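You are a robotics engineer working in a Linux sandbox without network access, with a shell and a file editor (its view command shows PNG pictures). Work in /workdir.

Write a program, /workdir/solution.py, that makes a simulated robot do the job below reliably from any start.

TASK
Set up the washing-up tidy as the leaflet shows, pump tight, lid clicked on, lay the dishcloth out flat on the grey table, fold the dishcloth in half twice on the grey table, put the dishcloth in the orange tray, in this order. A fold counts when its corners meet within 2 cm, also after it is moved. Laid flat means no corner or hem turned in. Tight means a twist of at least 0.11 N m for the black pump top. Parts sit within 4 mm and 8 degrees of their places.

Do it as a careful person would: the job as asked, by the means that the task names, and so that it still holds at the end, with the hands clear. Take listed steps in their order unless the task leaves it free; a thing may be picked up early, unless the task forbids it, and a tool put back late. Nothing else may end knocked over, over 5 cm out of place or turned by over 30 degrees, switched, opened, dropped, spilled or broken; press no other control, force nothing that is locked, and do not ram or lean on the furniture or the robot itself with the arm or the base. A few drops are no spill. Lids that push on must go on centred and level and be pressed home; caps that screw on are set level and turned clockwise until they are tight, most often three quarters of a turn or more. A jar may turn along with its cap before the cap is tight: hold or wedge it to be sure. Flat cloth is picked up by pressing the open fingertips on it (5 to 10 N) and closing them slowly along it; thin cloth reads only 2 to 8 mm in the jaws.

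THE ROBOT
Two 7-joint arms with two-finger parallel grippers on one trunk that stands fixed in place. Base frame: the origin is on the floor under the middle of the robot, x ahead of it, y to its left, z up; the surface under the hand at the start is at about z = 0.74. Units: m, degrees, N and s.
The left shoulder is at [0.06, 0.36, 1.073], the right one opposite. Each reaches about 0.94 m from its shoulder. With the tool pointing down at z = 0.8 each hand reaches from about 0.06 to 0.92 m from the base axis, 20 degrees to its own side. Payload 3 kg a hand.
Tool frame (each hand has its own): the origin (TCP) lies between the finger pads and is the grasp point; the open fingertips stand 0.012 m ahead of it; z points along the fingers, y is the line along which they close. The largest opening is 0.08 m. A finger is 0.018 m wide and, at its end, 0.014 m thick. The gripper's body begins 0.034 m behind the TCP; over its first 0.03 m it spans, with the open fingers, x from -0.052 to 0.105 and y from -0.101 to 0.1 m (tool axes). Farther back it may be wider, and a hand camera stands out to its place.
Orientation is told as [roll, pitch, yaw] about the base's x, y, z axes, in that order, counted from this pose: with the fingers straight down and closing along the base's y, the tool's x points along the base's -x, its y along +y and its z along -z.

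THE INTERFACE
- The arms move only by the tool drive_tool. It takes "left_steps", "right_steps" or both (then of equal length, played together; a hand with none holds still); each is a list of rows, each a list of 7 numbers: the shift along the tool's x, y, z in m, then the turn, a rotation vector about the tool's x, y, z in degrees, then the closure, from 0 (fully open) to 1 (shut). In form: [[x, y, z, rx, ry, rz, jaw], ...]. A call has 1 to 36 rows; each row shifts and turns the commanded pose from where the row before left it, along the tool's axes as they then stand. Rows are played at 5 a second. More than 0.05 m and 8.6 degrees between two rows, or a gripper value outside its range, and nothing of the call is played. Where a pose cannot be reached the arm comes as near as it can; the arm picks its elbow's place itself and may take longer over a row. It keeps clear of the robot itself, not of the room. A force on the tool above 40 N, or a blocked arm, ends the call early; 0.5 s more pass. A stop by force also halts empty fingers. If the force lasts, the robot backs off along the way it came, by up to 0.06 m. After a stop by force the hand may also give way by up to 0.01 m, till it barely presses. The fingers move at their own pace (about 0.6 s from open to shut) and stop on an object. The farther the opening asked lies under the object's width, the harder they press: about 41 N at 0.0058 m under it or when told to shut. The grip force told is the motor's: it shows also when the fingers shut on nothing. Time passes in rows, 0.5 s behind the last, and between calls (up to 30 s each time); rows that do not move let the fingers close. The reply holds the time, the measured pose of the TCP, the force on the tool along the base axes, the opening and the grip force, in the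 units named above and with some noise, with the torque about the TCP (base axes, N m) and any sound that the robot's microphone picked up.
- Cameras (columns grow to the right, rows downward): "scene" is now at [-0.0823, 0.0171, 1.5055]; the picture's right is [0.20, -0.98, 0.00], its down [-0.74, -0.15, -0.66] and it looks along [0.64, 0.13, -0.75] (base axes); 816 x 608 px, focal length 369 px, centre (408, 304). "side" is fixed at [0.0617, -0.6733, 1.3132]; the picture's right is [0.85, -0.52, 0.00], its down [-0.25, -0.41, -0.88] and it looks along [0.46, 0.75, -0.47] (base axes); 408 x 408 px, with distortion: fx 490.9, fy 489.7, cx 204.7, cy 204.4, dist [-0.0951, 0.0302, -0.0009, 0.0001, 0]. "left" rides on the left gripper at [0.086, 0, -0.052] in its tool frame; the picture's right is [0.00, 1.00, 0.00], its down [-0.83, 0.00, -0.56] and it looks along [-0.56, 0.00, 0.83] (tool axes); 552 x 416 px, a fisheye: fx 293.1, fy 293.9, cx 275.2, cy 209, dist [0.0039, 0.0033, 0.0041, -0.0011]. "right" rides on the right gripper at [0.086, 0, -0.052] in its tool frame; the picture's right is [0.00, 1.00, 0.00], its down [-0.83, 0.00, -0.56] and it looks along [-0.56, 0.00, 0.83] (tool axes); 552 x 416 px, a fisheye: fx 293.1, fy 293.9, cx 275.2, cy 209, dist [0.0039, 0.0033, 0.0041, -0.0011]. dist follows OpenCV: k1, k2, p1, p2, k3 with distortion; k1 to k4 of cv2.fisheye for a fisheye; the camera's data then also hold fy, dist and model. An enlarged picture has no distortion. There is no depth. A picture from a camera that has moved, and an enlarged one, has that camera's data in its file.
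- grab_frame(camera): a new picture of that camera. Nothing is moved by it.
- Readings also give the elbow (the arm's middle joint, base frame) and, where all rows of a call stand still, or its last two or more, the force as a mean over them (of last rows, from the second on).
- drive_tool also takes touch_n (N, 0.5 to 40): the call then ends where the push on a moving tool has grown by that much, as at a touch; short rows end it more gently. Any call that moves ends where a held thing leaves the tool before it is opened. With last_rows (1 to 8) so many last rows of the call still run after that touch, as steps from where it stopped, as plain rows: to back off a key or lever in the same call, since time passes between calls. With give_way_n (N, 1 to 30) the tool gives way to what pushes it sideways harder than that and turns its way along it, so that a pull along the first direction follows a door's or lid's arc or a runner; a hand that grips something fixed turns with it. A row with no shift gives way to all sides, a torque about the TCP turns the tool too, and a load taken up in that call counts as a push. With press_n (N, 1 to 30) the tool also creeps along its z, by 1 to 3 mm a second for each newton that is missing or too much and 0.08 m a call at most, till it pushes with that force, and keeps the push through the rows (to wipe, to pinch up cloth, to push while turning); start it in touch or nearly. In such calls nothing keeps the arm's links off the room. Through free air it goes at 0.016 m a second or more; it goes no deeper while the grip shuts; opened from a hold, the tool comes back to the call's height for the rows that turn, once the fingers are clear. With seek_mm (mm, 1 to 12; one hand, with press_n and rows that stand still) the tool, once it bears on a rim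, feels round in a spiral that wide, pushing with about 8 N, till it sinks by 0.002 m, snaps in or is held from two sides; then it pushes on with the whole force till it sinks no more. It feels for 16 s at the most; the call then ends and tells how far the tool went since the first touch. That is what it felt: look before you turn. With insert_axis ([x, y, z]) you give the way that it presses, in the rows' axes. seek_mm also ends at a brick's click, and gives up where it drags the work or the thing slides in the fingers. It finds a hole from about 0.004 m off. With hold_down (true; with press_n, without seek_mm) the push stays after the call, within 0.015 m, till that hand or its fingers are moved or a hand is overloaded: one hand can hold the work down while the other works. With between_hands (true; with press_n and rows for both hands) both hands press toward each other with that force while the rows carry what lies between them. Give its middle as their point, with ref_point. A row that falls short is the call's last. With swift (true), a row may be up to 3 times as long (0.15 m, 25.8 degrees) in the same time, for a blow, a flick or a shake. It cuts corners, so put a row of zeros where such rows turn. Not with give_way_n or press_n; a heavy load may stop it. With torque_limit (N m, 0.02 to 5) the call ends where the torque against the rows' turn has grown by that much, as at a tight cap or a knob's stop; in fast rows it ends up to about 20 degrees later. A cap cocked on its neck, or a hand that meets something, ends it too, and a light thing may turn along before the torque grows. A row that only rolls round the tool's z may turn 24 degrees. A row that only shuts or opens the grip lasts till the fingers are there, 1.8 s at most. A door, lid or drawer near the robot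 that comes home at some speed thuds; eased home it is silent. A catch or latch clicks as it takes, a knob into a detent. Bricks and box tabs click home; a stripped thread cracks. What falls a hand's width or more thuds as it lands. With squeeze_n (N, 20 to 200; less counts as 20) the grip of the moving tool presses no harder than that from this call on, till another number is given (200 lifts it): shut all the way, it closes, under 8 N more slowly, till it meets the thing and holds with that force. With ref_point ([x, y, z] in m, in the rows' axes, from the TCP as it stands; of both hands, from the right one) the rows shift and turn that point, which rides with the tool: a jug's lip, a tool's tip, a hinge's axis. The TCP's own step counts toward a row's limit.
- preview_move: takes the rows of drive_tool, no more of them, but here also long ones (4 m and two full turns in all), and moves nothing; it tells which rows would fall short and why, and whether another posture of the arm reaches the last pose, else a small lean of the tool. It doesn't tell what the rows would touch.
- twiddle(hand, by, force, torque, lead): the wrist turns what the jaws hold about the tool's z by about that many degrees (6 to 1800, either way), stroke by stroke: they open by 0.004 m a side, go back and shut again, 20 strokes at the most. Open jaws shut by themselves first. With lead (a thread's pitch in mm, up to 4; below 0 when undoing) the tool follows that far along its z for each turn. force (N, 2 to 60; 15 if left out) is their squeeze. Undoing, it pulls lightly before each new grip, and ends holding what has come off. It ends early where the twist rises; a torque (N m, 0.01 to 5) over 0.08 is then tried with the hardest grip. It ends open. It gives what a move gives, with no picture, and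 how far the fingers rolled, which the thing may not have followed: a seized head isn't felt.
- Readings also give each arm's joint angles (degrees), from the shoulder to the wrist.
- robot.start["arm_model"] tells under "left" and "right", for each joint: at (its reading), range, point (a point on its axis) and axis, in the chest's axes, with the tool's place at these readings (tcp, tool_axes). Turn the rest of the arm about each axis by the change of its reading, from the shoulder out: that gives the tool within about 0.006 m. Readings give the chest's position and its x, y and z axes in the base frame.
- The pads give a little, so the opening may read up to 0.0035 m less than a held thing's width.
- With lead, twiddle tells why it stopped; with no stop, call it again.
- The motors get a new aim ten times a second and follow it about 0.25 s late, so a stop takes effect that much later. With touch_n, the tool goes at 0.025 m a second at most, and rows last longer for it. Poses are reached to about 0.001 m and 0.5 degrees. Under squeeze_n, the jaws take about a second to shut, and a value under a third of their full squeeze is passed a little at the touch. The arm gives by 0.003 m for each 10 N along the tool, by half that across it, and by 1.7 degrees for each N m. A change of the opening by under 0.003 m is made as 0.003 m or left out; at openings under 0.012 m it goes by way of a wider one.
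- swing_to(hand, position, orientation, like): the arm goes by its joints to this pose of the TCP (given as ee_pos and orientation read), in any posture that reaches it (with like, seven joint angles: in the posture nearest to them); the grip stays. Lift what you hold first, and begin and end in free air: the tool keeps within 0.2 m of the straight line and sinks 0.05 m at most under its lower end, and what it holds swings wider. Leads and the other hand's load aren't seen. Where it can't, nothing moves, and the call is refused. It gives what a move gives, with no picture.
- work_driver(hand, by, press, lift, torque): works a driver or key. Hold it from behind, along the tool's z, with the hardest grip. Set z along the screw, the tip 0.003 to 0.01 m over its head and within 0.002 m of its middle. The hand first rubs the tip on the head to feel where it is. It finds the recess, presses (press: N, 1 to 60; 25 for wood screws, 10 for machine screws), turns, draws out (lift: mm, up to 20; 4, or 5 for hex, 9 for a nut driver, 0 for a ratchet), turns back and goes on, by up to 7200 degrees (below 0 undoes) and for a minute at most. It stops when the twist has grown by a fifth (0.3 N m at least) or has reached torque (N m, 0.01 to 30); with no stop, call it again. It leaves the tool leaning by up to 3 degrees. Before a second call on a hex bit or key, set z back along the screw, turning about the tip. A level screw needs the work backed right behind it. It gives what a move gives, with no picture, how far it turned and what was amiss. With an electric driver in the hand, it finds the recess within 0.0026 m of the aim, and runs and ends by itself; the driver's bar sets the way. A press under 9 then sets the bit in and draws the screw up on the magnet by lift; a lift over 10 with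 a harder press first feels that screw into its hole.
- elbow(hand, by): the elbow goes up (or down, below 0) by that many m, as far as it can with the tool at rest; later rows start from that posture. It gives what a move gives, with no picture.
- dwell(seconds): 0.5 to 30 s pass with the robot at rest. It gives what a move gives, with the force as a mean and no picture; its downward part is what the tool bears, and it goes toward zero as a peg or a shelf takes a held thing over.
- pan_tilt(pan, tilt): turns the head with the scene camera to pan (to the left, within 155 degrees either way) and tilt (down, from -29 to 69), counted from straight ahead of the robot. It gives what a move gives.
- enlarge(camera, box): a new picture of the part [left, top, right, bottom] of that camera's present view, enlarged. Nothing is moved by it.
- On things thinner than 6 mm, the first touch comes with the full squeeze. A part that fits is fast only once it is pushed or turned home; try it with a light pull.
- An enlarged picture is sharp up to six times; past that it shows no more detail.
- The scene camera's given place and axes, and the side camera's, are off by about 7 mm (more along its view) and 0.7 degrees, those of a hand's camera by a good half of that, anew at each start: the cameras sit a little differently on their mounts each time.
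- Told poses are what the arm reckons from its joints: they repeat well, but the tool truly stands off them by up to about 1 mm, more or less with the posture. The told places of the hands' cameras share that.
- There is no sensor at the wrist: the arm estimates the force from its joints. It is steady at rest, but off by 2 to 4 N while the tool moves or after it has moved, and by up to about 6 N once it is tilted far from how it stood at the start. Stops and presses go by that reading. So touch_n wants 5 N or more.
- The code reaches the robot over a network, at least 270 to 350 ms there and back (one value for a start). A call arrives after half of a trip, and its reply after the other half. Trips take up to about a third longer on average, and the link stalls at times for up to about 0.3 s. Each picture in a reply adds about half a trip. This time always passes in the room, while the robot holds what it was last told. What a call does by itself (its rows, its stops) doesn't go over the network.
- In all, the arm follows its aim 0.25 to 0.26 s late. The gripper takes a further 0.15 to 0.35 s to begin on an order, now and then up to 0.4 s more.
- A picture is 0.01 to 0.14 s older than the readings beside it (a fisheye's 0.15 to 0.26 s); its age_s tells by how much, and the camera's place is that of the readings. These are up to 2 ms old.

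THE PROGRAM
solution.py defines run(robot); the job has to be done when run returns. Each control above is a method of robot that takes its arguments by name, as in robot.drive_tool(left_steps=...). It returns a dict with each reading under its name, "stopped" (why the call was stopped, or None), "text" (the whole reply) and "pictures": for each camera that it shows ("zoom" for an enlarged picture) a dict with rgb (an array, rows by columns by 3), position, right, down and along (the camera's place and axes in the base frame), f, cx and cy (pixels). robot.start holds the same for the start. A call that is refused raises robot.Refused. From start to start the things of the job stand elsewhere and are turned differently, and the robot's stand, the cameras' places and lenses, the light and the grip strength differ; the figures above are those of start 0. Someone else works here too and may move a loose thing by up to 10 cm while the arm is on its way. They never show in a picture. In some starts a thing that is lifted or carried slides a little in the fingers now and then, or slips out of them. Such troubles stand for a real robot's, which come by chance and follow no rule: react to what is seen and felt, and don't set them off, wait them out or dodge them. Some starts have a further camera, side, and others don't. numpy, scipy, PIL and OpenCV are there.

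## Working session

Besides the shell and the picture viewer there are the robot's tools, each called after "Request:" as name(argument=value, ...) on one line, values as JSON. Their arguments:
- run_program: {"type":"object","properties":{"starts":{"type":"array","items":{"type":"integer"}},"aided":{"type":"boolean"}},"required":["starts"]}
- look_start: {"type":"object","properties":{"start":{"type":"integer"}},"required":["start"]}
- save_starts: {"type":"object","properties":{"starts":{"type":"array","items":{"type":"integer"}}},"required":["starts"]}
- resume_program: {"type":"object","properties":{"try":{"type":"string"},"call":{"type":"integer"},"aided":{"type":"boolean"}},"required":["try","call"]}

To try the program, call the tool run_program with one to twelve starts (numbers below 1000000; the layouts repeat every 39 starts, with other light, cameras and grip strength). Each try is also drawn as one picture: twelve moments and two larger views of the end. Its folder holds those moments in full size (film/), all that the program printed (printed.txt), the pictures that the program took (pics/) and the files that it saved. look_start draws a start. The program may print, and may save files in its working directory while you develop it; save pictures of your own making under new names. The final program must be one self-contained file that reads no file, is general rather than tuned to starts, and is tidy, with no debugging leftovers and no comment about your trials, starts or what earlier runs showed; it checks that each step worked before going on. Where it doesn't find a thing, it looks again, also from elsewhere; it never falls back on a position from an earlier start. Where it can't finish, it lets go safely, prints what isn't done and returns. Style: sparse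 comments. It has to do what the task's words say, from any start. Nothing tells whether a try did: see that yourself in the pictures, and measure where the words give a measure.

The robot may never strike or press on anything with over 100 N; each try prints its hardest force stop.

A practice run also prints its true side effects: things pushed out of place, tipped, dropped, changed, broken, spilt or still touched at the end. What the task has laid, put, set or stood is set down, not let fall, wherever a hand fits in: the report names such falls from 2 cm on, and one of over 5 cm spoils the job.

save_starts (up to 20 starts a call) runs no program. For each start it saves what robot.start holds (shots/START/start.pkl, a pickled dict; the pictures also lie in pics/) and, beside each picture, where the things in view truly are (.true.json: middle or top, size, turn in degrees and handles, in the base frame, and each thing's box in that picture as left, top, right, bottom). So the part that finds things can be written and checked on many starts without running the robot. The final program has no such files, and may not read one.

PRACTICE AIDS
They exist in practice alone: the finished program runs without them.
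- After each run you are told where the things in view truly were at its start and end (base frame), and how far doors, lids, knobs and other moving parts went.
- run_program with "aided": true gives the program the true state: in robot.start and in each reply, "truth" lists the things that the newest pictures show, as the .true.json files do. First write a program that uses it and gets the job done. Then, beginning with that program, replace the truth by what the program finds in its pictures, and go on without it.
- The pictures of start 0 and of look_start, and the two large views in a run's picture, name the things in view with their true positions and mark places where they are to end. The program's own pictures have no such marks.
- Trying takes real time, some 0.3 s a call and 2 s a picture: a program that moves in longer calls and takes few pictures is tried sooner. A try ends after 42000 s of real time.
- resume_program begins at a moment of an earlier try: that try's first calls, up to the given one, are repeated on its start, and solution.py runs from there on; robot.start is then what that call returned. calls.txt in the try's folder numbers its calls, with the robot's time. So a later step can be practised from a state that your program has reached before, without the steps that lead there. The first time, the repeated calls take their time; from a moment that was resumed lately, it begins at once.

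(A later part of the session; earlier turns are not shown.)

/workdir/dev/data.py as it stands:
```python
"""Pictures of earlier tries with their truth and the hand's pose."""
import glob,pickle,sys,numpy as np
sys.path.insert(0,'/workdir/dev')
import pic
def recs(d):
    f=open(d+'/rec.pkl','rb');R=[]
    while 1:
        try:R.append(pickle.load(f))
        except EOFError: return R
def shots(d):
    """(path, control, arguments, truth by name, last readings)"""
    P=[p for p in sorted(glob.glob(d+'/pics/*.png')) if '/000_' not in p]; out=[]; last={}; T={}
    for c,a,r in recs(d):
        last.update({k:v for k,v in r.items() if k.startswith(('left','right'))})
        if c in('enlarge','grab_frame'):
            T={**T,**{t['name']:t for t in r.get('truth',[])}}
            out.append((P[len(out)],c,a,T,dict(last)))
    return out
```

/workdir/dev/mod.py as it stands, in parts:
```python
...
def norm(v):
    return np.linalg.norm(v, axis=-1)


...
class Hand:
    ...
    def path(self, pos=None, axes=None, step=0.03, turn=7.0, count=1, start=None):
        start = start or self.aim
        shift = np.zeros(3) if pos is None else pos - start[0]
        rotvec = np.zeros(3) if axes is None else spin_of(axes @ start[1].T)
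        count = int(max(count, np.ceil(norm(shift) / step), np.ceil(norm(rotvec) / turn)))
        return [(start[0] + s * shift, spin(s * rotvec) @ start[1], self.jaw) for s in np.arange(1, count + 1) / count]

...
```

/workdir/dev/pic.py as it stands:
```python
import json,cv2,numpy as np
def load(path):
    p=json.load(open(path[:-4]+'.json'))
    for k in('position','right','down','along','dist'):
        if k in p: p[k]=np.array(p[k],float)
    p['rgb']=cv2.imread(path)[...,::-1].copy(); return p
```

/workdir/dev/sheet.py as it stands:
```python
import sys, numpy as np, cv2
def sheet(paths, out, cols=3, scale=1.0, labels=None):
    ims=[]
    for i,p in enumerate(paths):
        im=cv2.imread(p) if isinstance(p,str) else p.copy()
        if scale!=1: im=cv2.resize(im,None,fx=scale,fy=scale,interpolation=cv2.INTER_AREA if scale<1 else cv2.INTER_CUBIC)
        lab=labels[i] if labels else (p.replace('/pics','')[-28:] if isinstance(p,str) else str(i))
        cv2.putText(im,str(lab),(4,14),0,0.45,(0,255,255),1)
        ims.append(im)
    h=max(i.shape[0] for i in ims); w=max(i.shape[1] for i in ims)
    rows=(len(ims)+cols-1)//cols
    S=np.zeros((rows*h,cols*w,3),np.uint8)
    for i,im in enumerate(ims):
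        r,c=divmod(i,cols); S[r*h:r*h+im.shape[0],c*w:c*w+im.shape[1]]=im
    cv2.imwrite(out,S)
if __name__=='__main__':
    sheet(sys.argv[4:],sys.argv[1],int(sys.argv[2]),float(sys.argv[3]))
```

Request:
resume_program(try="016_start0", call=61, aided=true)

```text
start 0: the program ran to its end; ended at 272 s after 50 calls; force stops 0; side effects: none; picture: runs/018_start0/film.png
truly, at the start (base frame, m): tidy base middle [0.737, 0.398, 0.751], turned 91.0 degrees; brown soap bottle middle [0.527, 0.503, 0.789], turned 24.0 degrees; brush dish middle [0.478, 0.295, 0.754], turned 95.0 degrees; steel tin middle [0.61, 0.525, 0.777], turned -11.0 degrees; round pot brush middle [0.485, 0.383, 0.772], turned 107.0 degrees; black pump top middle [0.606, 0.327, 0.754], turned -64.0 degrees; wooden tin lid middle [0.639, 0.242, 0.748], turned -25.0 degrees; dishcloth middle [0.654, 0.066, 0.756], its own corners [[0.624, 0.073, 0.741], [0.607, 0.003, 0.748], [0.685, -0.021, 0.741], [0.691, 0.191, 0.741]], 28% lying open; grey table top [0.748, 0.14, 0.74], turned -90.0 degrees; tray top [0.556, -0.181, 0.744], turned -96.0 degrees; pump block middle [0.589, 0.422, 0.768], turned -72.0 degrees; orange tray middle [0.556, -0.181, 0.751], turned -96.0 degrees
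truly, at the end (base frame, m): tidy base middle [0.737, 0.398, 0.751], turned 91.0 degrees; brown soap bottle middle [0.527, 0.503, 0.789], turned 24.0 degrees; brush dish middle [0.478, 0.295, 0.754], turned 95.0 degrees; steel tin middle [0.61, 0.525, 0.777], turned -11.0 degrees; round pot brush middle [0.485, 0.383, 0.772], turned 107.0 degrees; black pump top middle [0.606, 0.327, 0.754], turned -64.0 degrees; wooden tin lid middle [0.639, 0.242, 0.748], turned -25.0 degrees; dishcloth middle [0.834, -0.144, 0.761], its own corners [[0.777, -0.063, 0.741], [0.869, -0.112, 0.741], [0.883, -0.098, 0.768], [0.863, -0.073, 0.751]], 18% lying open; grey table top [0.748, 0.14, 0.74], turned -90.0 degrees; tray top [0.987, -0.201, 0.744], turned -92.0 degrees; orange tray middle [0.987, -0.201, 0.751], turned -92.0 degrees; pump block middle [0.589, 0.422, 0.768], turned -72.0 degrees; drip stand middle [0.879, -0.585, 0.926], turned -90.0 degrees; drip stand insert middle [0.874, -0.585, 0.937], turned -90.0 degrees; tidy leaflet middle [0.95, 0.244, 0.873], turned -91.0 degrees
variant 0 began 16:58:29
flat         open 0.98 top  9 ( 440  111   1) ( 452 -164   1) ( 778 -142   3) ( 772  122   1) | 03 332 12 327 01 275 32 264 max 429
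   held [0.0131, 0.0124]
pinched      open 0.81 top 28 ( 473  111   1) ( 487 -164   1) ( 756 -145   3) ( 742  124   1) | 03 269 12 270 01 275 32 269 max 385
hang         open 0.82 top 27 ( 472  110   1) ( 486 -164   2) ( 756 -145   3) ( 744  124   1) | 03 272 12 271 01 274 32 269 max 387
free         open 0.81 top 28 ( 497  123   1) ( 483 -153   1) ( 757 -150   3) ( 761  115   1) | 03 264 12 274 01 276 32 265 max 386
drag [0.274 0.003 0.   ]
dragged      open 0.58 top 29 ( 561  -89   1) ( 762 -163   2) ( 824 -107   2) ( 737  142   1) | 03 290 12 84 01 214 32 264 max 306
   held [0.0037]
pinched      open 0.54 top 34 ( 557  -87   1) ( 765 -166   1) ( 814  -87   1) ( 750  129   1) | 03 290 12 93 01 222 32 225 max 295
hang         open 0.17 top 225 ( 675    7   1) ( 787  -71   1) ( 794   10 107) ( 773    3  50) | 03 110 12 134 01 136 32 61 max 159
laid         open 0.21 top 58 ( 641  -55   1) ( 785  -90   1) ( 816  -67  13) ( 719  -30   1) | 03 82 12 40 01 148 32 105 max 176
free         open 0.23 top 58 ( 641  -54   1) ( 785  -91   1) ( 818  -70  12) ( 721  -29   1) | 03 84 12 41 01 149 32 106 max 178
drag [ 0.144 -0.037  0.   ]
dragged      open 0.18 top 56 ( 777  -63   1) ( 869 -112   1) ( 883  -98  28) ( 863  -73  11) | 03 87 12 33 01 104 32 36 max 115
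ended 17:07:45
```

Request:
resume_program(try="016_start0", call=61, aided=true)

```text
start 0: the program ran to its end; ended at 281 s after 56 calls; force stops 0; side effects: none; picture: runs/019_start0/film.png
truly, at the start (base frame, m): tidy base middle [0.737, 0.398, 0.751], turned 91.0 degrees; brown soap bottle middle [0.527, 0.503, 0.789], turned 24.0 degrees; brush dish middle [0.478, 0.295, 0.754], turned 95.0 degrees; steel tin middle [0.61, 0.525, 0.777], turned -11.0 degrees; round pot brush middle [0.485, 0.383, 0.772], turned 107.0 degrees; black pump top middle [0.606, 0.327, 0.754], turned -64.0 degrees; wooden tin lid middle [0.639, 0.242, 0.748], turned -25.0 degrees; dishcloth middle [0.654, 0.066, 0.756], its own corners [[0.624, 0.073, 0.741], [0.607, 0.003, 0.748], [0.685, -0.021, 0.741], [0.691, 0.191, 0.741]], 28% lying open; grey table top [0.748, 0.14, 0.74], turned -90.0 degrees; tray top [0.556, -0.181, 0.744], turned -96.0 degrees; pump block middle [0.589, 0.422, 0.768], turned -72.0 degrees; orange tray middle [0.556, -0.181, 0.751], turned -96.0 degrees
truly, at the end (base frame, m): tidy base middle [0.737, 0.398, 0.751], turned 91.0 degrees; brown soap bottle middle [0.527, 0.503, 0.789], turned 24.0 degrees; brush dish middle [0.478, 0.295, 0.754], turned 95.0 degrees; steel tin middle [0.61, 0.525, 0.777], turned -11.0 degrees; round pot brush middle [0.485, 0.383, 0.772], turned 107.0 degrees; black pump top middle [0.606, 0.327, 0.754], turned -64.0 degrees; wooden tin lid middle [0.639, 0.242, 0.748], turned -25.0 degrees; dishcloth middle [0.547, -0.148, 0.748], its own corners [[0.456, -0.101, 0.746], [0.466, -0.114, 0.741], [0.46, -0.1, 0.741], [0.464, -0.082, 0.746]], 26% lying open; grey table top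 [0.748, 0.14, 0.74], turned -90.0 degrees; tray top [0.945, -0.189, 0.744], turned -90.0 degrees; pump block middle [0.589, 0.422, 0.768], turned -72.0 degrees
variant 1 began 17:08:27
flat         open 0.98 top  9 ( 440  111   1) ( 452 -164   1) ( 778 -142   3) ( 772  122   1) | 03 332 12 327 01 275 32 264 max 429
   held [0.0028, 0.0023]
pinched      open 0.67 top 42 ( 500  115   1) ( 509 -161   1) ( 732 -143   3) ( 715  125   1) | 03 215 12 224 01 276 32 269 max 352
hang         open 0.10 top 243 ( 333  117  92) ( 322 -156  89) ( 343 -148  79) ( 336  123  92) | 03 7 12 25 01 273 32 271 max 279
free         open 0.50 top 15 ( 473  117   7) ( 470 -158   6) ( 465 -153   1) ( 474  122   4) | 03 6 12 9 01 275 32 275 max 280
drag [-0.012  0.     0.   ]
dragged      open 0.51 top 16 ( 473  118   7) ( 458 -157   5) ( 453 -151   1) ( 474  123   4) | 03 6 12 9 01 275 32 275 max 280
   held [0.0046]
pinched      open 0.33 top 48 ( 464   60   8) ( 459  -97  10) ( 455  -94   4) ( 463   67   6) | 03 7 12 8 01 157 32 161 max 164
hang         open 0.10 top 245 ( 455  -14 121) ( 462  -41 119) ( 458  -29 118) ( 465  -13 104) | 03 20 12 13 01 28 32 22 max 32
laid         open 0.21 top 61 ( 450  -88   6) ( 460 -101   1) ( 455  -86   1) ( 460  -69   8) | 03 22 12 16 01 17 32 19 max 33
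free         open 0.26 top 28 ( 447  -88   6) ( 457 -101   1) ( 452  -86   1) ( 456  -69   7) | 03 21 12 16 01 17 32 18 max 33
drag [ 0.01  -0.013  0.   ]
dragged      open 0.26 top 28 ( 456 -101   6) ( 466 -114   1) ( 460 -100   1) ( 464  -82   6) | 03 21 12 15 01 17 32 19 max 32
ended 17:21:53
```

```bash
cd /workdir; ls runs/019_start0/pics/*zoom.png; python3 dev/sheet.py dev/v/a.png 2 1.3 runs/019_start0/pics/*zoom.png
```

```text
runs/019_start0/pics/083_zoom.png
runs/019_start0/pics/116_zoom.png
runs/019_start0/pics/146_zoom.png
```

View /workdir/dev/v/a.png

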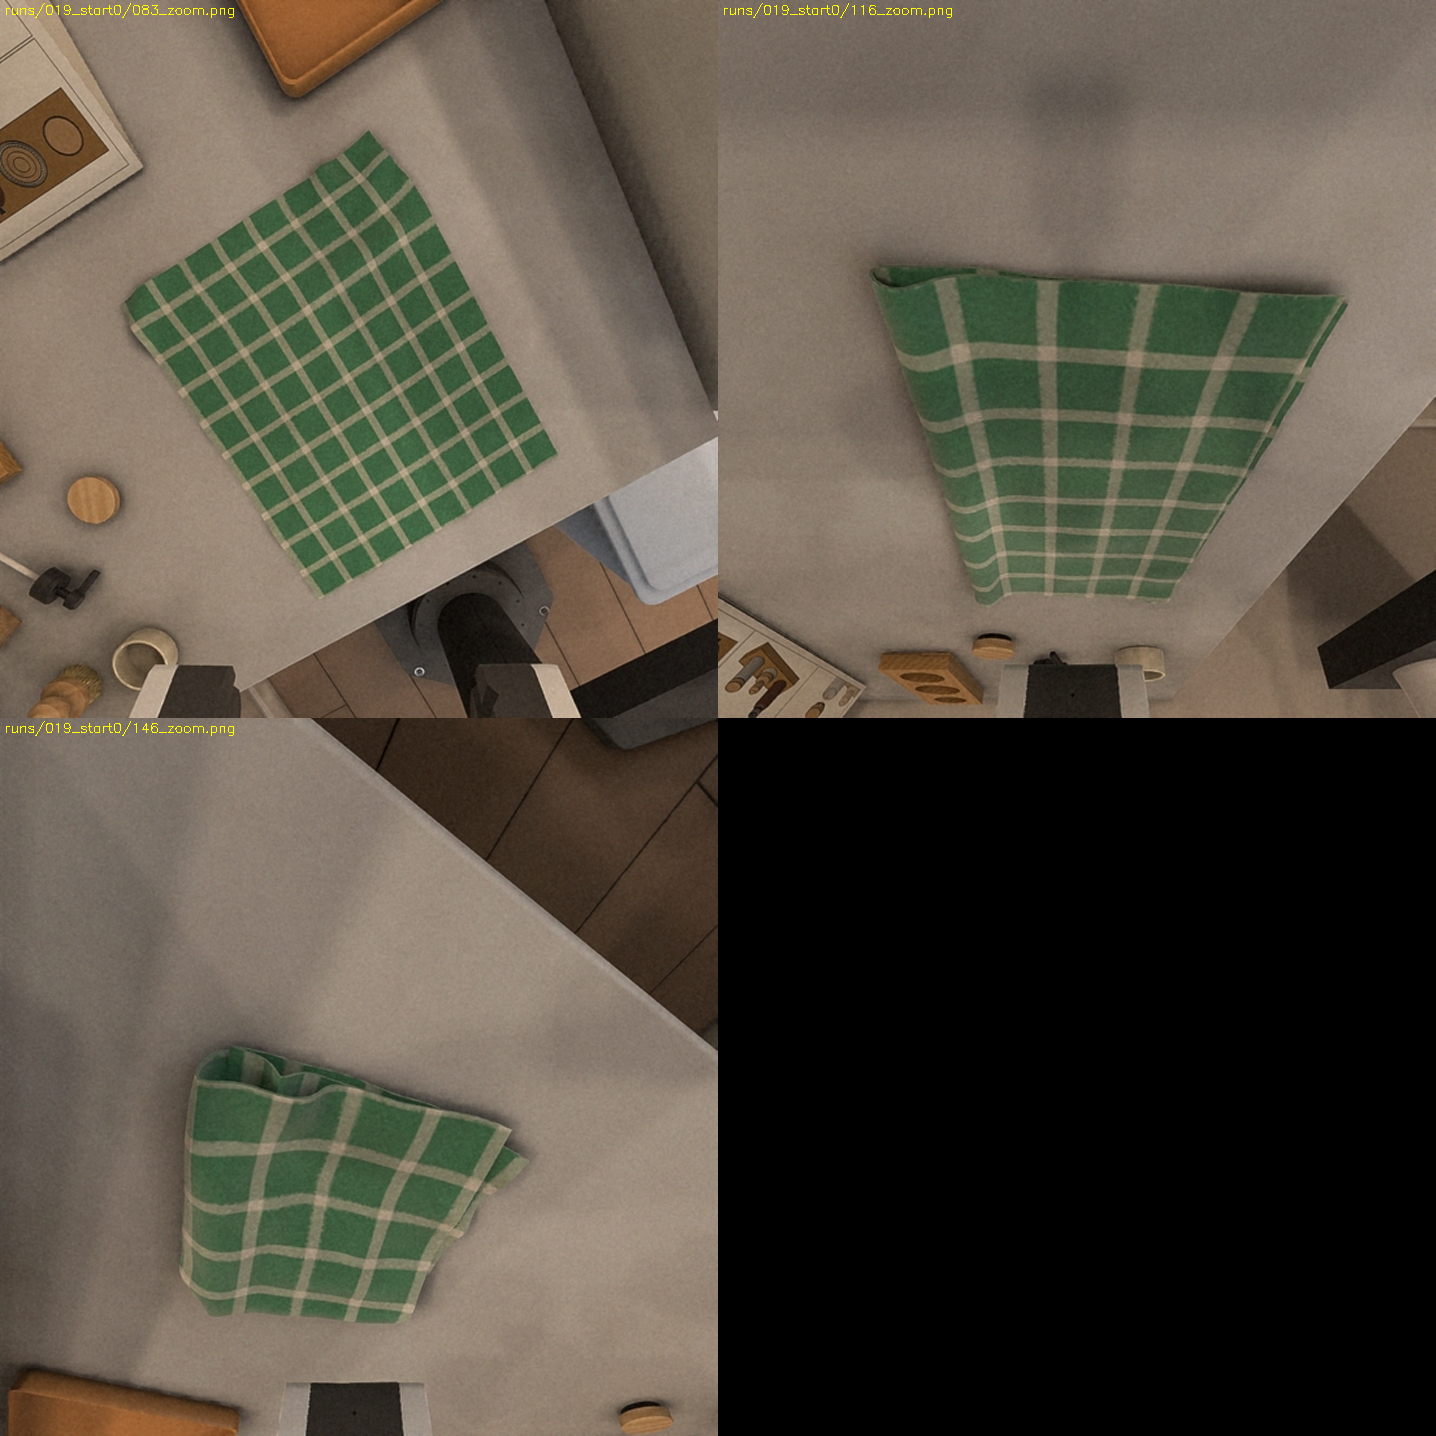

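```bash
cd /workdir; for s in 0 1 2 3 9 10 11 14 15 16; do echo "== $s"; grep -A400 "RESULT fold1" runs/016_start$s/log.txt | grep "RESULT\|HELD\|STATE f2\|STATE carry" | cut -c1-150; done
```

```text
== 0
RESULT fold1 [0.027 0.013 0.013 0.027] 0.51 0.765
   HELD [('l', 0.008), ('r', 0.0039)]
STATE f2 hang 0.11 ( -38   38 -130) ( -44  -31 -125) ( -41  -37 -130) ( -53   31 -130)
STATE f2 laid 0.1 ( -39   35    0) ( -55  -15    5) ( -55  -28    0) ( -39   30    0)
RESULT fold2 0.084 [[14.0, 40.0], [-9.0, -30.0], [-8.0, -40.0], [3.0, 30.0]] 0.24 0.776
== 1
RESULT fold1 [0.021 0.023 0.023 0.021] 0.48 0.766
   HELD [('l', 0.0102), ('r', 0.0036)]
STATE f2 hang 0.08 (  -2   12 -178) (  11   12 -172) (  15   52 -135) (   5   60 -118)
STATE f2 laid 0.26 (-156   21    8) (-155   20    0) (-112   57    0) (-103   65    0)
STATE f2 laid ramp 0.27 (-158   15    0) (-122   -3    0) (-110   54    0) (-104   65    0)
STATE f2 laid edge 0.26 (-155   18    1) (-156   15    0) (-111   58    0) (-102   66    0)
RESULT fold2 0.074 [[-24.0, -21.0], [-25.0, -24.0], [20.0, 19.0], [29.0, 27.0]] 0.3 0.765
   HELD [('l', 0.0021), ('r', 0.0021)]
   HELD [('l', 0.003), ('r', 0.0045)]
STATE carry hang 0.09 ( -29  -17 -169) ( -11  -10 -169) (   4   48 -150) ( -17   50 -110)
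STATE carry laid 0.09 ( -32  -26    0) ( -16  -19    0) (  -4   47   15) ( -11   51   54)
RESULT moved 0.091 [[-13.0, -41.0], [3.0, -30.0], [36.0, 37.0], [-26.0, 34.0]] 0.19 0.83
RESULT home 0.103
== 2
== 3
RESULT fold1 [0.029 0.036 0.036 0.029] 0.3 0.777
   HELD [('l', 0.0067), ('r', 0.0035)]
STATE f2 hang 0.15 ( -26 -118 -116) (  -1  113  -18) (   2  140   10) (  -4 -106  -80)
STATE f2 laid 0.19 ( -34 -129   12) (  -1  112    5) (   5  138   36) ( -55 -104    4)
RESULT fold2 0.279 [[-15.0, -136.0], [18.0, 106.0], [23.0, 140.0], [-26.0, -110.0]] 0.21 0.777
   HELD [('l', 0.007), ('r', 0.0)]
   HELD [('l', 0.0058), ('r', 0.0)]
RESULT moved 0.281 [[-22.0, -132.0], [5.0, 99.0], [49.0, 140.0], [-32.0, -106.0]] 0.21 0.781
RESULT home 0.280
== 9
RESULT fold1 [0.012 0.009 0.009 0.012] 0.51 0.757
   HELD [('l', 0.0088), ('r', 0.0101)]
STATE f2 hang 0.11 (  -6  102 -213) (  40   72 -200) (  12  -82 -118) (  -0  -73 -139)
STATE f2 laid 0.34 (-175  131    0) (-172  101  -11) ( -95  -85    0) (-124  -65    0)
STATE f2 laid edge 0.34 (-183  110    6) (-178  108   -9) ( -94  -85    0) (-123  -67    0)
RESULT fold2 0.215 [[-38.0, 94.0], [-33.0, 92.0], [50.0, -102.0], [22.0, -83.0]] 0.38 0.77
   HELD [('l', 0.0032), ('r', 0.0)]
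   HELD [('l', 0.0035), ('r', 0.0038)]
STATE carry hang 0.09 ( -37   78 -166) (   1   73 -175) (  -2  -97  -71) (  -8  -62 -101)
STATE carry laid 0.26 (-150   87   33) (-154   88   12) ( -65  -95   23) ( -93  -59    4)
RESULT moved 0.201 [[-37.0, 83.0], [-38.0, 81.0], [49.0, -98.0], [25.0, -66.0]] 0.32 0.797
RESULT home 0.199
== 10
RESULT fold1 [0.013 0.011 0.011 0.013] 0.49 0.763
   HELD [('l', 0.0027), ('r', 0.0035)]
   HELD [('l', 0.0039), ('r', 0.0039)]
STATE f2 hang 0.09 ( -71  -38 -122) ( -54  -45 -117) ( -50  -45 -139) ( -59  -26 -128)
STATE f2 laid 0.09 ( -56  -52   53) ( -39  -58   59) ( -34  -58   38) ( -47  -41   46)
STATE f2 laid ramp 0.09 ( -61  -48   54) ( -44  -55   59) ( -40  -54   38) ( -52  -37   47)
STATE f2 laid edge 0.09 ( -60  -49   55) ( -43  -56   60) ( -38  -54   38) ( -51  -37   47)
RESULT fold2 0.098 [[-11.0, 42.0], [4.0, -19.0], [7.0, -33.0], [-1.0, 10.0]] 0.21 0.812
   HELD [('l', 0.0086), ('r', 0.0101)]
STATE carry hang 0.08 (  -6  -49 -101) (   0  -44   -4) (  -5  -45  -27) (  -5  -23  -18)
STATE carry laid 0.13 ( -75  -62    4) (  -0  -43   26) ( -13  -43   11) (  -3  -20   11)
== 11
== 14
RESULT fold1 [0.017 0.014 0.014 0.017] 0.49 0.763
   HELD [('l', 0.0103), ('r', 0.0036)]
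STATE f2 hang 0.11 ( -48  -31 -129) ( -63   -1 -129) ( -61    9 -127) ( -47  -16 -120)
STATE f2 laid 0.22 (-122   70    3) (-101   80    2) ( -98   75    0) (-102   58    5)
STATE f2 laid ramp 0.22 (-124   70    1) (-102   79    2) ( -87   81    0) (-101   52    3)
STATE f2 laid edge 0.22 (-122   68    5) (-100   78    2) ( -98   75    0) ( -94   48    5)
RESULT fold2 0.034 [[-18.0, 1.0], [3.0, 11.0], [5.0, 7.0], [9.0, -20.0]] 0.26 0.768
   HELD [('l', 0.0049), ('r', 0.0042)]
STATE carry hang 0.09 ( -24   58 -123) (  -7   67 -110) (  -7   56 -140) ( -15   38  -93)
STATE carry laid 0.21 (-108   61   14) ( -93   72    5) (-116   57    4) ( -78   38    8)
RESULT moved 0.042 [[-9.0, 6.0], [5.0, 13.0], [-18.0, -2.0], [21.0, -17.0]] 0.26 0.775
RESULT home 0.042
== 15
RESULT fold1 [0.018 0.025 0.025 0.018] 0.47 0.765
   HELD [('l', 0.0036), ('r', 0.0039)]
STATE f2 hang 0.14 ( -20   54 -134) (  13   56 -112) (  17   68 -120) ( -17   59 -113)
STATE f2 laid 0.2 (-117   55    0) ( -89   52    2) ( -97   66    0) (-101   65    4)
STATE f2 laid edge 0.21 (-117   56    0) ( -90   51    2) ( -95   72    0) ( -99   67    4)
RESULT fold2 0.029 [[-18.0, -5.0], [11.0, -11.0], [6.0, 11.0], [2.0, 6.0]] 0.25 0.774
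   HELD [('l', 0.0054), ('r', 0.0081)]
STATE carry hang 0.1 ( -26   50 -103) (  -5   42  -79) ( -13   67  -90) ( -19   59  -80)
STATE carry laid 0.19 ( -95   52    4) ( -65   39    6) ( -70   72    8) ( -75   64    5)
RESULT moved 0.032 [[-17.0, -4.0], [11.0, -17.0], [4.0, 13.0], [2.0, 8.0]] 0.25 0.781
RESULT home 0.033
== 16
RESULT fold1 [0.044 0.022 0.022 0.044] 0.33 0.785
   HELD [('l', 0.0039), ('r', 0.0063)]
STATE f2 hang 0.14 (   1  126  -15) (   0 -128   -9) (   1 -143  -13) (  -5   89  -40)
STATE f2 laid 0.2 (   1  126    9) (   0 -128   14) (   1 -143    9) ( -21   90    5)
RESULT fold2 0.271 [[9.0, 140.0], [7.0, -114.0], [14.0, -131.0], [-31.0, 105.0]] 0.25 0.786
   HELD [('l', 0.0048), ('r', 0.0024)]
   HELD [('l', 0.0048), ('r', 0.0024)]
STATE carry hang 0.18 (   7  159  -12) (  23  -57 -120) (  31  -63 -136) (  -6  103  -40)
STATE carry laid 0.18 (   8  160  106) ( -22  -61    4) ( -33  -70    0) (  -7  103   79)
RESULT moved 0.239 [[43.0, 121.0], [-17.0, -101.0], [-21.0, -109.0], [-5.0, 90.0]] 0.27 0.792
RESULT home 0.250
```

```bash
cd /workdir; grep -h "RESULT pass" runs/016_start*/log.txt | grep off | cut -c12-170
```

```text
 1 0.98 [0.332 0.275 0.327 0.264] z [0. 0. 2. 0.] off [3. 4. 7. 5.] misfit 0.072 [ 0.  0. 88. 20.]
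 3 0.93 [0.286 0.269 0.331 0.257] z [8. 0. 2. 0.] off [ 5.  6.  5. 44.] misfit 0.174 [ 80.  28.   4. 480.]
 4 0.99 [0.331 0.272 0.337 0.272] z [9. 0. 2. 0.] off [6. 6. 1. 1.] misfit 0.068 [28. 16.  0.  0.]
 4 1.0 [0.333 0.272 0.337 0.272] z [5. 0. 2. 0.] off [7. 6. 1. 1.] misfit 0.066 [ 0. 16.  0.  0.]
 1 0.94 [0.335 0.271 0.306 0.26 ] z [0. 0. 0. 0.] off [ 4.  3. 13.  4.] misfit 0.152 [  0.  96. 388.   0.]
 2 0.97 [0.333 0.254 0.31  0.274] z [7. 0. 0. 0.] off [ 8. 26.  2.  3.] misfit 0.077 [  8. 248.   0.   0.]
 2 0.97 [0.334 0.254 0.31  0.274] z [3. 0. 0. 0.] off [ 9. 26.  2.  4.] misfit 0.075 [  0. 240.   4.   0.]
 3 0.99 [0.333 0.251 0.31  0.274] z [9. 0. 0. 0.] off [ 7. 27.  1.  4.] misfit 0.081 [ 48. 288.  24.   4.]
 3 0.99 [0.333 0.253 0.31  0.274] z [6. 0. 0. 0.] off [ 8. 27.  1.  4.] misfit 0.079 [ 12. 276.  24.   4.]
 4 0.99 [0.328 0.271 0.33  0.264] z [4. 0. 7. 0.] off [5. 1. 7. 7.] misfit 0.080 [  0.  60.  68. 136.]
 4 0.99 [0.328 0.271 0.331 0.264] z [4. 0. 4. 0.] off [5. 1. 6. 8.] misfit 0.073 [  0.  60.   0. 128.]
 1 0.99 [0.313 0.274 0.33  0.251] z [0. 0. 5. 0.] off [ 2.  2.  5. 31.] misfit 0.073 [  0.   0.   4. 192.]
 1 0.99 [0.313 0.274 0.331 0.251] z [0. 0. 2. 0.] off [ 2.  2.  5. 31.] misfit 0.073 [  0.   0.   0. 200.]
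 2 0.99 [0.311 0.273 0.332 0.25 ] z [0. 0. 7. 0.] off [ 0.  2.  3. 29.] misfit 0.079 [  0.   0.  20. 192.]
 2 0.99 [0.311 0.273 0.333 0.251] z [0. 0. 3. 0.] off [ 2.  4.  2. 31.] misfit 0.084 [  0. 144.   0. 196.]
 3 0.99 [0.328 0.271 0.334 0.27 ] z [10.  0.  2.  0.] off [1. 2. 2. 2.] misfit 0.063 [40.  4.  0. 28.]
 3 0.99 [0.329 0.272 0.334 0.27 ] z [7. 0. 2. 0.] off [2. 2. 2. 2.] misfit 0.063 [32.  8.  0. 32.]
 2 0.98 [0.32  0.275 0.329 0.261] z [1. 1. 5. 0.] off [ 2.  2.  4. 16.] misfit 0.089 [ 24.   0. 148. 204.]
 2 0.98 [0.32  0.275 0.332 0.261] z [1. 1. 1. 0.] off [ 2.  1.  2. 16.] misfit 0.077 [ 20.   0.   0. 208.]
 3 0.95 [0.289 0.272 0.329 0.241] z [3. 0. 7. 2.] off [ 1.  2.  3. 53.] misfit 0.137 [ 28.  24.  40. 496.]
 3 0.95 [0.289 0.272 0.33  0.242] z [3. 0. 4. 2.] off [ 1.  2.  3. 54.] misfit 0.136 [ 28.  24.  40. 496.]
 4 0.98 [0.328 0.251 0.31  0.266] z [6. 0. 5. 0.] off [ 6. 38.  6.  5.] misfit 0.078 [  0. 248.   0.  56.]
 4 0.98 [0.329 0.25  0.309 0.266] z [6. 0. 4. 0.] off [ 4. 32.  2.  8.] misfit 0.079 [  0. 244.  16.  52.]
 1 0.9 [0.294 0.193 0.315 0.277] z [0. 0. 0. 0.] off [355. 406. 414. 406.] misfit 0.235 [  0.  68. 656.  64.]
 2 0.98 [0.33  0.263 0.322 0.275] z [0. 0. 5. 0.] off [ 4. 11.  6.  4.] misfit 0.076 [  0. 300.   0.   0.]
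 2 0.98 [0.33  0.263 0.321 0.275] z [0. 0. 3. 0.] off [6. 9. 6. 1.] misfit 0.076 [  0. 296.   0.   0.]
 1 0.99 [0.319 0.275 0.331 0.262] z [0. 0. 7. 0.] off [ 1.  1.  3. 21.] misfit 0.074 [  0.   0.  40. 104.]
 1 0.99 [0.319 0.275 0.332 0.264] z [0. 0. 2. 0.] off [ 1.  2.  2. 21.] misfit 0.063 [  0.   0.   0. 108.]
 2 0.99 [0.33  0.266 0.326 0.268] z [0. 0. 5. 0.] off [ 1. 11.  3.  8.] misfit 0.066 [  0. 200.   0.  28.]
 2 0.99 [0.33  0.266 0.326 0.27 ] z [0. 0. 4. 0.] off [ 1. 12.  3.  7.] misfit 0.064 [  0. 200.   0.  28.]
 3 0.99 [0.331 0.272 0.333 0.274] z [1. 0. 3. 0.] off [2. 6. 0. 3.] misfit 0.062 [20. 84.  0. 28.]
 3 0.96 [0.313 0.263 0.335 0.268] z [ 8.  0.  2. 16.] off [10.  4.  4. 19.] misfit 0.098 [204.  40.   0.   4.]
 3 0.97 [0.317 0.27  0.335 0.27 ] z [ 8.  0.  2. 15.] off [ 3.  3.  6. 14.] misfit 0.088 [36. 48.  0.  0.]
 3 0.97 [0.318 0.27  0.335 0.27 ] z [ 7.  0.  2. 15.] off [ 4.  3.  5. 13.] misfit 0.087 [32. 52.  0.  0.]
 3 0.96 [0.315 0.273 0.333 0.274] z [12.  0.  7.  0.] off [3. 5. 3. 2.] misfit 0.095 [80. 28. 12.  0.]
 3 0.96 [0.322 0.273 0.333 0.274] z [6. 0. 6. 0.] off [2. 5. 4. 2.] misfit 0.086 [ 0. 32.  4.  0.]
 4 0.98 [0.329 0.255 0.314 0.27 ] z [11.  0. 10.  0.] off [ 2. 28.  6.  6.] misfit 0.078 [ 40. 220.  20.  20.]
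 4 0.99 [0.332 0.255 0.315 0.272] z [6. 0. 7. 0.] off [ 9. 30. 12. 12.] misfit 0.074 [  0. 220.   0.  16.]
```

```bash
cd /workdir; python3 - <<'EOF'
import glob,sys,numpy as np
sys.path.insert(0,'dev')
import data
Z=[];T=[]
for d in sorted(glob.glob('runs/01[3-9]_start*')):
    try: R=data.recs(d)
    except Exception as e: continue
    seen=set()
    for c,a,r in R:
        for t in r.get('truth',[]) or []:
            if t['name']=='dishcloth':
                key=str(t['own_corners'])
                if key in seen: continue
                seen.add(key)
                C=np.array(t['own_corners'])
                if t['lies_open']>0.9 and t['top_z']<0.79:
                    D=np.linalg.norm(C-np.roll(C,-1,0),axis=1)
                    T.append((round(1000*(t['top_z']-0.74)),t['lies_open'],*np.round(1000*(C[:,2]-0.74)).astype(int),*np.round(1000*D).astype(int)))
for t in sorted(set(T)): print(' '.join(str(x) for x in t),end=' | ')
print()
print([ (k,v) for k,v in t.items()] if isinstance(t,dict) else '')
import json
print([t for t in json.load(open('shots/0/pics/000_scene.true.json'))['things'] if t['name']=='dishcloth'])
EOF
```

```text
7 0.99 7 4 1 5 273 329 274 334 | 7 0.99 7 4 1 5 273 329 275 334 | 8 0.97 1 1 0 0 273 305 278 331 | 8 1.0 5 1 3 1 271 335 270 328 | 9 0.98 1 0 1 1 273 335 266 329 | 9 0.98 1 1 1 1 273 335 266 329 | 9 0.98 1 1 3 1 275 327 264 331 | 9 0.98 1 1 3 1 275 327 264 332 | 9 0.98 2 1 4 1 273 332 273 326 | 9 0.99 0 1 1 1 253 310 274 334 | 9 0.99 0 1 3 1 272 334 270 329 | 9 0.99 2 1 4 1 272 333 274 331 | 9 0.99 2 1 4 1 272 333 274 332 | 9 0.99 3 1 1 1 252 310 274 333 | 9 0.99 5 1 3 1 272 334 270 329 | 9 0.99 7 1 1 1 253 310 272 333 | 9 0.99 7 1 1 1 253 310 273 333 | 9 0.99 7 1 1 1 253 310 274 333 | 9 0.99 8 1 3 1 272 334 270 329 | 9 0.99 9 4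 1 1 272 329 277 338 | 9 0.99 9 4 1 1 273 329 276 338 | 10 0.97 1 2 1 1 272 316 268 334 | 10 0.97 4 1 1 1 254 310 274 334 | 10 0.97 5 1 1 1 254 310 274 334 | 10 0.97 8 1 1 1 254 310 274 333 | 10 0.98 1 1 1 0 273 334 272 328 | 10 0.98 1 1 1 1 253 310 274 335 | 10 0.98 1 1 1 2 275 328 262 332 | 10 0.98 1 2 1 1 272 316 267 335 | 10 0.98 1 2 1 1 272 316 268 335 | 10 0.98 5 1 1 0 252 310 273 333 | 10 0.99 1 0 3 1 274 329 251 313 | 10 0.99 1 0 3 1 275 342 250 311 | 10 0.99 1 0 4 1 273 332 251 312 | 10 0.99 1 1 0 1 273 332 252 311 | 10 0.99 1 1 0 1 274 331 251 313 | 10 0.99 1 1 1 2 278 324 262 332 | 10 0.99 1 1 3 1 274 331 251 313 | 10 0.99 1 1 4 1 273 333 251 311 | 10 0.99 1 1 5 1 273 333 251 311 | 10 0.99 1 1 5 1 274 324 255 313 | 10 0.99 1 1 5 1 274 330 251 313 | 10 0.99 1 1 6 1 274 330 251 313 | 10 0.99 1 1 8 1 273 332 250 311 | 10 0.99 6 1 3 1 272 336 272 332 | 10 0.99 9 1 1 1 269 334 275 325 | 10 0.99 9 1 1 1 269 335 275 325 | 10 0.99 10 1 1 1 251 310 274 333 | 10 0.99 10 1 3 1 272 337 272 331 | 10 1.0 0 1 3 1 272 337 272 333 | 10 1.0 1 1 1 2 274 337 271 332 | 10 1.0 4 1 3 1 272 337 272 333 | 10 1.0 6 1 3 1 272 337 272 333 | 11 0.97 11 1 3 4 272 330 272 331 | 11 0.98 11 1 3 4 272 330 272 332 | 11 0.99 1 1 1 0 273 335 270 326 | 11 0.99 7 1 0 1 255 316 272 332 | 11 0.99 7 1 3 1 255 317 272 332 | 11 0.99 9 0 1 1 270 338 275 325 | 11 0.99 11 1 3 1 271 334 270 328 | 12 0.91 1 1 1 1 273 293 243 299 | 12 0.95 1 1 0 2 272 301 280 326 | 12 0.95 1 1 0 2 272 301 280 327 | 12 0.95 1 1 1 1 273 294 269 324 | 12 0.96 0 0 1 2 244 316 262 313 | 12 0.96 1 1 1 0 272 296 270 336 | 12 0.96 1 2 1 0 272 296 270 336 | 12 0.97 0 7 1 1 260 331 234 322 | 12 0.97 8 1 7 0 271 334 275 323 | 12 0.98 0 1 6 1 250 310 266 329 | 12 0.98 1 1 1 1 271 317 268 336 | 12 0.98 5 1 6 1 251 310 266 329 | 12 0.98 7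 1 0 1 250 309 265 329 | 12 0.98 7 1 5 1 250 309 266 329 | 12 0.98 7 1 5 1 250 310 266 329 | 12 0.98 7 1 6 1 250 310 266 329 | 12 0.98 7 1 6 1 251 310 266 328 | 12 0.99 1 1 1 2 274 338 267 332 | 12 0.99 1 1 1 2 274 338 268 332 | 12 0.99 1 1 4 1 275 334 260 320 | 12 0.99 7 1 8 1 255 315 272 332 | 12 0.99 12 1 3 1 274 337 272 329 | 12 0.99 12 1 9 0 254 315 274 333 | 13 0.92 1 1 1 1 274 275 263 334 | 13 0.93 1 10 9 2 258 327 245 321 | 13 0.95 1 1 1 0 272 288 266 337 | 13 0.96 7 1 7 1 272 334 274 322 | 13 0.97 1 1 1 1 273 326 257 321 | 13 0.97 1 1 1 2 273 306 272 331 | 13 0.97 1 1 1 2 273 306 272 333 | 13 0.97 1 7 1 1 261 330 235 325 | 13 0.97 1 7 1 1 261 330 235 326 | 13 0.98 7 1 6 1 252 310 266 327 | 13 0.99 1 1 0 1 275 333 263 319 | 13 0.99 1 1 0 2 273 336 264 332 | 13 0.99 1 1 3 1 275 332 263 319 | 13 0.99 1 1 3 1 275 332 264 319 | 13 0.99 1 1 3 1 275 333 263 319 | 13 0.99 1 1 8 1 275 331 262 319 | 13 0.99 5 1 0 1 271 331 264 328 | 13 0.99 5 1 5 1 271 331 264 327 | 13 0.99 5 1 5 1 271 331 264 328 | 13 0.99 5 1 5 1 271 331 265 328 | 13 0.99 5 1 8 1 271 330 264 328 | 13 0.99 13 0 3 4 277 332 271 332 | 14 0.91 1 1 1 1 276 298 272 308 | 14 0.92 6 0 1 1 280 300 269 270 | 14 0.92 9 0 1 1 270 301 270 272 | 14 0.92 9 1 1 1 270 299 269 272 | 14 0.93 1 1 3 1 219 337 274 336 | 14 0.93 9 0 1 1 271 300 270 272 | 14 0.95 1 0 1 1 272 301 272 329 | 14 0.95 1 1 1 1 272 301 272 329 | 14 0.95 1 1 1 1 276 298 273 328 | 14 0.96 1 1 1 3 253 302 272 315 | 14 0.97 1 1 1 0 276 325 259 334 | 14 0.97 1 1 1 3 272 310 272 324 | 14 0.98 0 1 11 1 255 314 270 332 | 14 0.98 1 1 1 3 274 311 272 323 | 14 0.98 3 1 11 1 255 314 270 333 | 14 0.98 7 1 11 1 255 314 270 332 | 14 0.98 12 1 11 1 255 314 270 329 | 14 0.99 14 1 1 0 248 309 273 338 | 15 0.91 1 1 1 2 275 304 267 303 | 15 0.92 1 1 1 0 277 303 239 311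 | 15 0.92 1 1 2 1 272 285 221 317 | 15 0.92 11 1 4 0 256 328 250 307 | 15 0.94 1 1 1 1 274 317 222 293 | 15 0.94 1 1 1 2 265 327 256 323 | 15 0.94 1 1 1 2 266 326 257 323 | 15 0.95 1 1 1 2 265 326 255 327 | 15 0.96 1 1 8 1 272 333 274 323 | 15 0.97 14 1 1 1 259 310 274 329 | 15 0.98 2 0 3 1 276 332 261 320 | 15 0.98 2 2 0 1 275 332 261 320 | 15 0.98 2 2 2 1 275 332 261 320 | 15 0.98 2 2 6 1 275 329 261 320 | 15 0.99 1 1 0 1 266 326 269 330 | 15 0.99 1 1 3 1 266 326 269 330 | 15 0.99 1 1 5 0 266 326 269 330 | 15 0.99 1 1 5 0 266 326 270 330 | 15 0.99 1 1 5 1 266 326 270 330 | 15 0.99 1 1 6 1 266 326 268 330 | 15 0.99 5 1 8 1 271 328 267 327 | 16 0.93 4 10 9 8 259 327 253 322 | 16 0.93 4 10 9 9 259 327 252 322 | 16 0.93 4 11 9 8 261 330 252 323 | 16 0.96 1 0 1 2 264 330 255 328 | 16 0.96 1 5 1 2 263 325 256 328 | 16 0.96 5 1 8 1 272 333 274 323 | 16 0.96 7 1 0 1 273 335 274 322 | 16 0.96 7 1 3 1 273 335 274 322 | 16 0.96 7 1 7 1 273 333 274 322 | 16 0.96 7 1 8 1 273 333 274 322 | 16 0.98 1 1 1 1 263 321 275 330 | 16 0.98 1 1 4 1 263 321 275 330 | 16 0.98 1 1 5 1 263 321 275 330 | 16 0.98 1 1 6 1 263 322 275 330 | 16 0.99 1 1 9 1 265 329 266 330 | 17 0.93 1 1 3 1 275 311 223 302 | 17 0.93 1 1 3 4 217 337 272 332 | 17 0.93 1 1 3 5 217 337 275 327 | 17 0.96 1 5 1 3 263 325 255 329 | 17 0.96 1 5 1 4 263 325 255 329 | 17 0.96 9 1 3 17 261 335 268 313 | 17 0.96 9 1 3 17 263 335 268 313 | 17 0.96 12 0 8 1 276 335 274 315 | 17 0.96 13 1 8 1 273 333 274 315 | 17 0.96 15 0 8 17 271 337 252 323 | 17 0.98 12 1 8 17 271 332 252 323 | 18 0.91 1 0 2 1 242 310 249 329 | 18 0.92 1 1 1 1 273 284 271 332 | 18 0.95 1 18 1 1 269 309 233 314 | 18 0.95 3 1 5 3 273 330 242 289 | 18 0.95 3 1 5 3 273 330 242 290 | 18 0.95 4 1 0 3 272 330 243 289 | 18 0.95 4 1 5 3 272 330 242 289 | 18 0.95 4 1 8 3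 272 329 241 289 | 18 0.96 4 1 4 3 272 332 242 288 | 18 0.97 0 1 3 16 270 335 270 318 | 18 0.97 0 1 3 17 270 335 268 313 | 18 0.97 0 1 3 17 271 335 268 313 | 18 0.97 2 2 14 1 275 326 260 320 | 18 0.97 5 1 3 17 271 335 268 312 | 18 0.97 6 1 3 16 270 335 270 317 | 18 0.97 8 1 3 0 270 335 276 325 | 18 0.97 8 1 3 5 270 335 275 325 | 18 0.97 8 1 3 16 270 335 270 318 | 18 0.97 9 1 3 0 270 335 276 324 | 18 0.97 9 1 3 5 270 335 276 324 | 18 0.97 9 1 3 16 270 335 270 317 | 18 0.97 9 1 3 17 270 335 268 312 | 19 0.91 15 0 7 17 245 311 254 311 | 19 0.92 2 2 10 0 275 317 243 306 | 19 0.92 8 1 8 1 253 295 250 304 | 19 0.93 1 1 16 0 275 324 237 309 | 19 0.95 1 18 1 1 269 306 234 314 | 19 0.95 1 19 1 1 272 306 233 315 | 19 0.97 5 0 6 1 280 335 254 278 | 19 0.97 9 1 6 1 272 331 253 280 | 19 0.97 9 1 6 1 272 331 254 280 | 19 0.98 1 1 3 1 252 322 275 330 | 20 0.91 2 20 1 0 217 314 225 292 | 20 0.91 20 1 1 0 239 309 255 313 | 20 0.92 1 1 3 1 272 278 267 334 | 20 0.92 1 1 3 1 273 278 267 334 | 20 0.92 1 1 19 1 246 303 263 335 | 20 0.92 1 1 19 1 246 304 263 335 | 20 0.92 1 16 1 1 253 320 256 328 | 20 0.92 2 2 11 0 275 317 243 306 | 20 0.92 2 20 1 1 232 320 232 322 | 20 0.92 20 0 2 4 253 306 274 316 | 20 0.92 20 0 2 4 254 306 274 316 | 20 0.92 20 5 0 1 244 303 232 297 | 20 0.93 1 16 1 1 254 318 243 329 | 20 0.93 1 17 1 1 255 319 243 329 | 20 0.95 2 20 1 1 250 308 248 316 | 20 0.95 8 20 1 0 228 314 249 325 | 20 0.95 20 7 1 1 250 321 250 298 | 20 0.95 20 7 1 1 250 325 254 298 | 20 0.95 20 8 1 1 250 326 254 298 | 20 0.96 1 20 1 1 253 313 247 319 | 20 0.96 2 20 1 1 250 309 248 316 | 20 0.96 8 20 1 1 242 314 244 327 | 20 0.96 8 20 1 1 242 314 245 327 | 21 0.91 3 11 10 6 254 328 229 315 | 21 0.91 21 1 11 0 241 313 245 308 | 21 0.92 1 0 3 1 247 312 252 328 | 21 0.92 21 0 5 1 246 313 251 299 | 21 0.93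 1 0 21 1 253 313 239 313 | 21 0.94 1 17 1 1 258 317 241 336 | 21 0.94 1 17 1 1 259 317 241 335 | 22 0.91 0 0 1 1 249 267 266 315 | 22 0.91 3 0 22 1 256 314 248 323 | 22 0.91 21 1 1 0 233 310 256 314 | 22 0.92 1 1 1 1 272 279 266 333 | 22 0.92 1 1 1 1 275 276 266 333 | 22 0.92 1 1 2 1 272 278 266 333 | 22 0.93 1 0 22 1 253 313 235 312 | 22 0.98 8 22 1 1 265 328 241 320 | 23 0.91 23 0 6 1 245 312 256 261 | 23 0.93 1 1 11 1 276 308 253 309 | 23 0.93 23 0 3 1 247 321 272 315 | 23 0.94 5 1 6 1 270 323 241 309 | 24 0.91 1 1 1 1 271 272 263 334 | 24 0.91 1 1 1 1 273 268 267 333 | 24 0.92 7 1 1 1 238 304 275 328 | 24 0.92 24 0 6 3 248 306 241 276 | 24 0.93 1 1 1 1 266 278 267 334 | 24 0.94 0 1 7 12 258 292 264 318 | 24 0.94 24 1 5 1 244 306 265 312 | 25 0.93 1 1 7 12 258 293 264 320 | 25 0.93 1 1 7 12 258 295 263 320 | 25 0.93 9 1 3 1 269 332 255 285 | 25 0.98 7 25 1 1 262 326 241 320 | 26 0.91 1 1 0 1 271 272 257 336 | 26 0.91 3 1 8 1 274 278 271 330 | 26 0.93 9 0 3 1 271 332 257 286 | 26 0.93 9 1 3 1 269 331 257 286 | 26 0.94 3 1 4 1 270 331 242 313 | 26 0.94 4 1 4 1 270 331 242 313 | 27 0.91 1 1 8 1 272 276 271 333 | 27 0.91 8 27 1 1 248 310 236 304 | 27 0.92 8 27 1 1 243 315 242 309 | 27 0.93 1 1 7 7 273 322 239 288 | 28 0.94 1 0 1 1 271 305 259 336 | 28 0.94 1 1 1 1 271 306 259 335 | 28 0.94 1 1 1 1 271 306 260 335 | 31 0.92 15 0 3 1 252 323 274 316 | 31 0.92 16 0 3 1 252 323 274 315 | 32 0.94 1 1 13 7 273 299 251 303 | 32 0.94 1 1 14 7 272 300 251 303 | 33 0.91 1 18 0 1 270 287 235 311 | 33 0.91 16 20 1 7 226 313 233 294 | 33 0.91 17 20 1 7 226 313 233 294 | 33 0.91 17 20 1 8 226 313 232 294 | 33 0.94 20 23 1 1 255 297 254 299 | 35 0.93 1 1 23 13 275 311 222 301 | 36 0.92 1 1 23 9 272 284 214 311 | 36 0.92 1 1 23 9 272 285 214 311 | 36 0.94 1 1 19 15 274 316 219 292 | 36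 0.94 1 1 20 15 274 316 219 293 | 36 0.94 1 1 20 15 274 316 220 292 | 38 0.92 1 1 35 21 275 324 238 309 | 38 0.92 1 1 35 21 275 325 238 309 | 39 0.91 1 17 23 1 240 313 251 329 | 39 0.91 1 17 23 1 240 314 251 329 | 39 0.91 1 17 23 1 241 313 251 328 | 39 0.91 1 17 23 1 241 313 252 328 | 39 0.92 5 1 22 21 270 322 242 308 | 39 0.92 5 1 22 21 270 322 242 309 | 40 0.91 3 2 32 20 272 317 242 304 | 41 0.91 3 2 32 20 272 318 243 304 | 41 0.92 1 22 40 1 246 306 266 335 | 41 0.92 2 2 33 19 275 318 242 305 | 42 0.91 1 21 42 1 246 304 265 335 | 42 0.92 1 22 41 1 247 306 266 335 | 42 0.92 42 17 2 4 255 307 274 316 | 43 0.91 1 22 42 1 247 304 266 335 | 43 0.91 43 1 1 16 235 310 256 316 | 43 0.91 43 1 1 16 236 310 256 316 | 43 0.91 43 1 9 16 260 333 245 308 | 43 0.91 43 1 9 16 260 333 245 309 | 43 0.92 1 1 31 23 276 311 253 312 | 43 0.92 1 1 31 24 276 310 253 310 | 43 0.92 1 1 32 23 276 311 253 312 | 43 0.92 43 17 2 4 255 307 274 317 | 43 0.93 1 17 43 1 255 314 239 312 | 44 0.91 44 1 9 16 243 314 245 309 | 44 0.91 44 1 9 16 244 314 245 309 | 44 0.93 1 17 44 1 255 314 239 312 | 44 0.93 26 1 4 20 268 330 243 316 | 44 0.93 26 1 4 20 268 330 244 316 | 44 0.93 28 1 4 19 266 331 243 314 | 44 0.93 29 1 4 19 266 331 243 313 | 44 0.93 44 17 3 1 248 318 271 317 | 44 0.93 44 17 3 1 248 318 272 317 | 45 0.91 45 17 6 1 245 314 256 264 | 45 0.91 45 17 6 1 246 314 256 264 | 45 0.92 26 22 1 1 238 305 275 328 | 45 0.92 34 14 3 1 253 322 274 317 | 45 0.94 45 20 5 1 245 305 265 314 | 45 0.94 45 21 5 1 245 305 265 314 | 46 0.91 3 16 46 1 253 312 233 310 | 46 0.92 35 15 3 1 252 321 274 316 | 47 0.92 1 1 44 30 275 324 238 306 | 

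[{'name': 'dishcloth', 'centre': [0.654, 0.066, 0.756], 'corners': [[0.758, 0.13, 0.756], [0.691, 0.191, 0.741], [0.571, 0.058, 0.749], [0.685, -0.021, 0.741]], 'top_z': 0.805, 'own_corners': [[0.624, 0.073, 0.741], [0.607, 0.003, 0.748], [0.685, -0.021, 0.741], [0.691, 0.191, 0.741]], 'lies_open': 0.28, 'box': [405, 257, 476, 310]}]
```

```bash
cd /workdir; python3 - <<'EOF'
import cv2,numpy as np
a=cv2.imread('runs/019_start0/pics/116_zoom.png'); b=cv2.imread('runs/019_start0/pics/146_zoom.png'); c=cv2.imread('runs/017_start0/pics/105_zoom.png'); d=cv2.imread('runs/017_start0/pics/115_zoom.png')
f=lambda im,x,y,w=140,h=90: cv2.resize(np.clip(im[y:y+h,x:x+w]*1.5,0,255).astype(np.uint8),None,fx=5,fy=5,interpolation=cv2.INTER_CUBIC)
cv2.imwrite('dev/v/a.png',np.vstack([np.hstack([f(a,105,185),f(b,140,240)]),np.hstack([f(c,150,195),f(d,140,185)])]))
EOF
```

```text
(no output)
```

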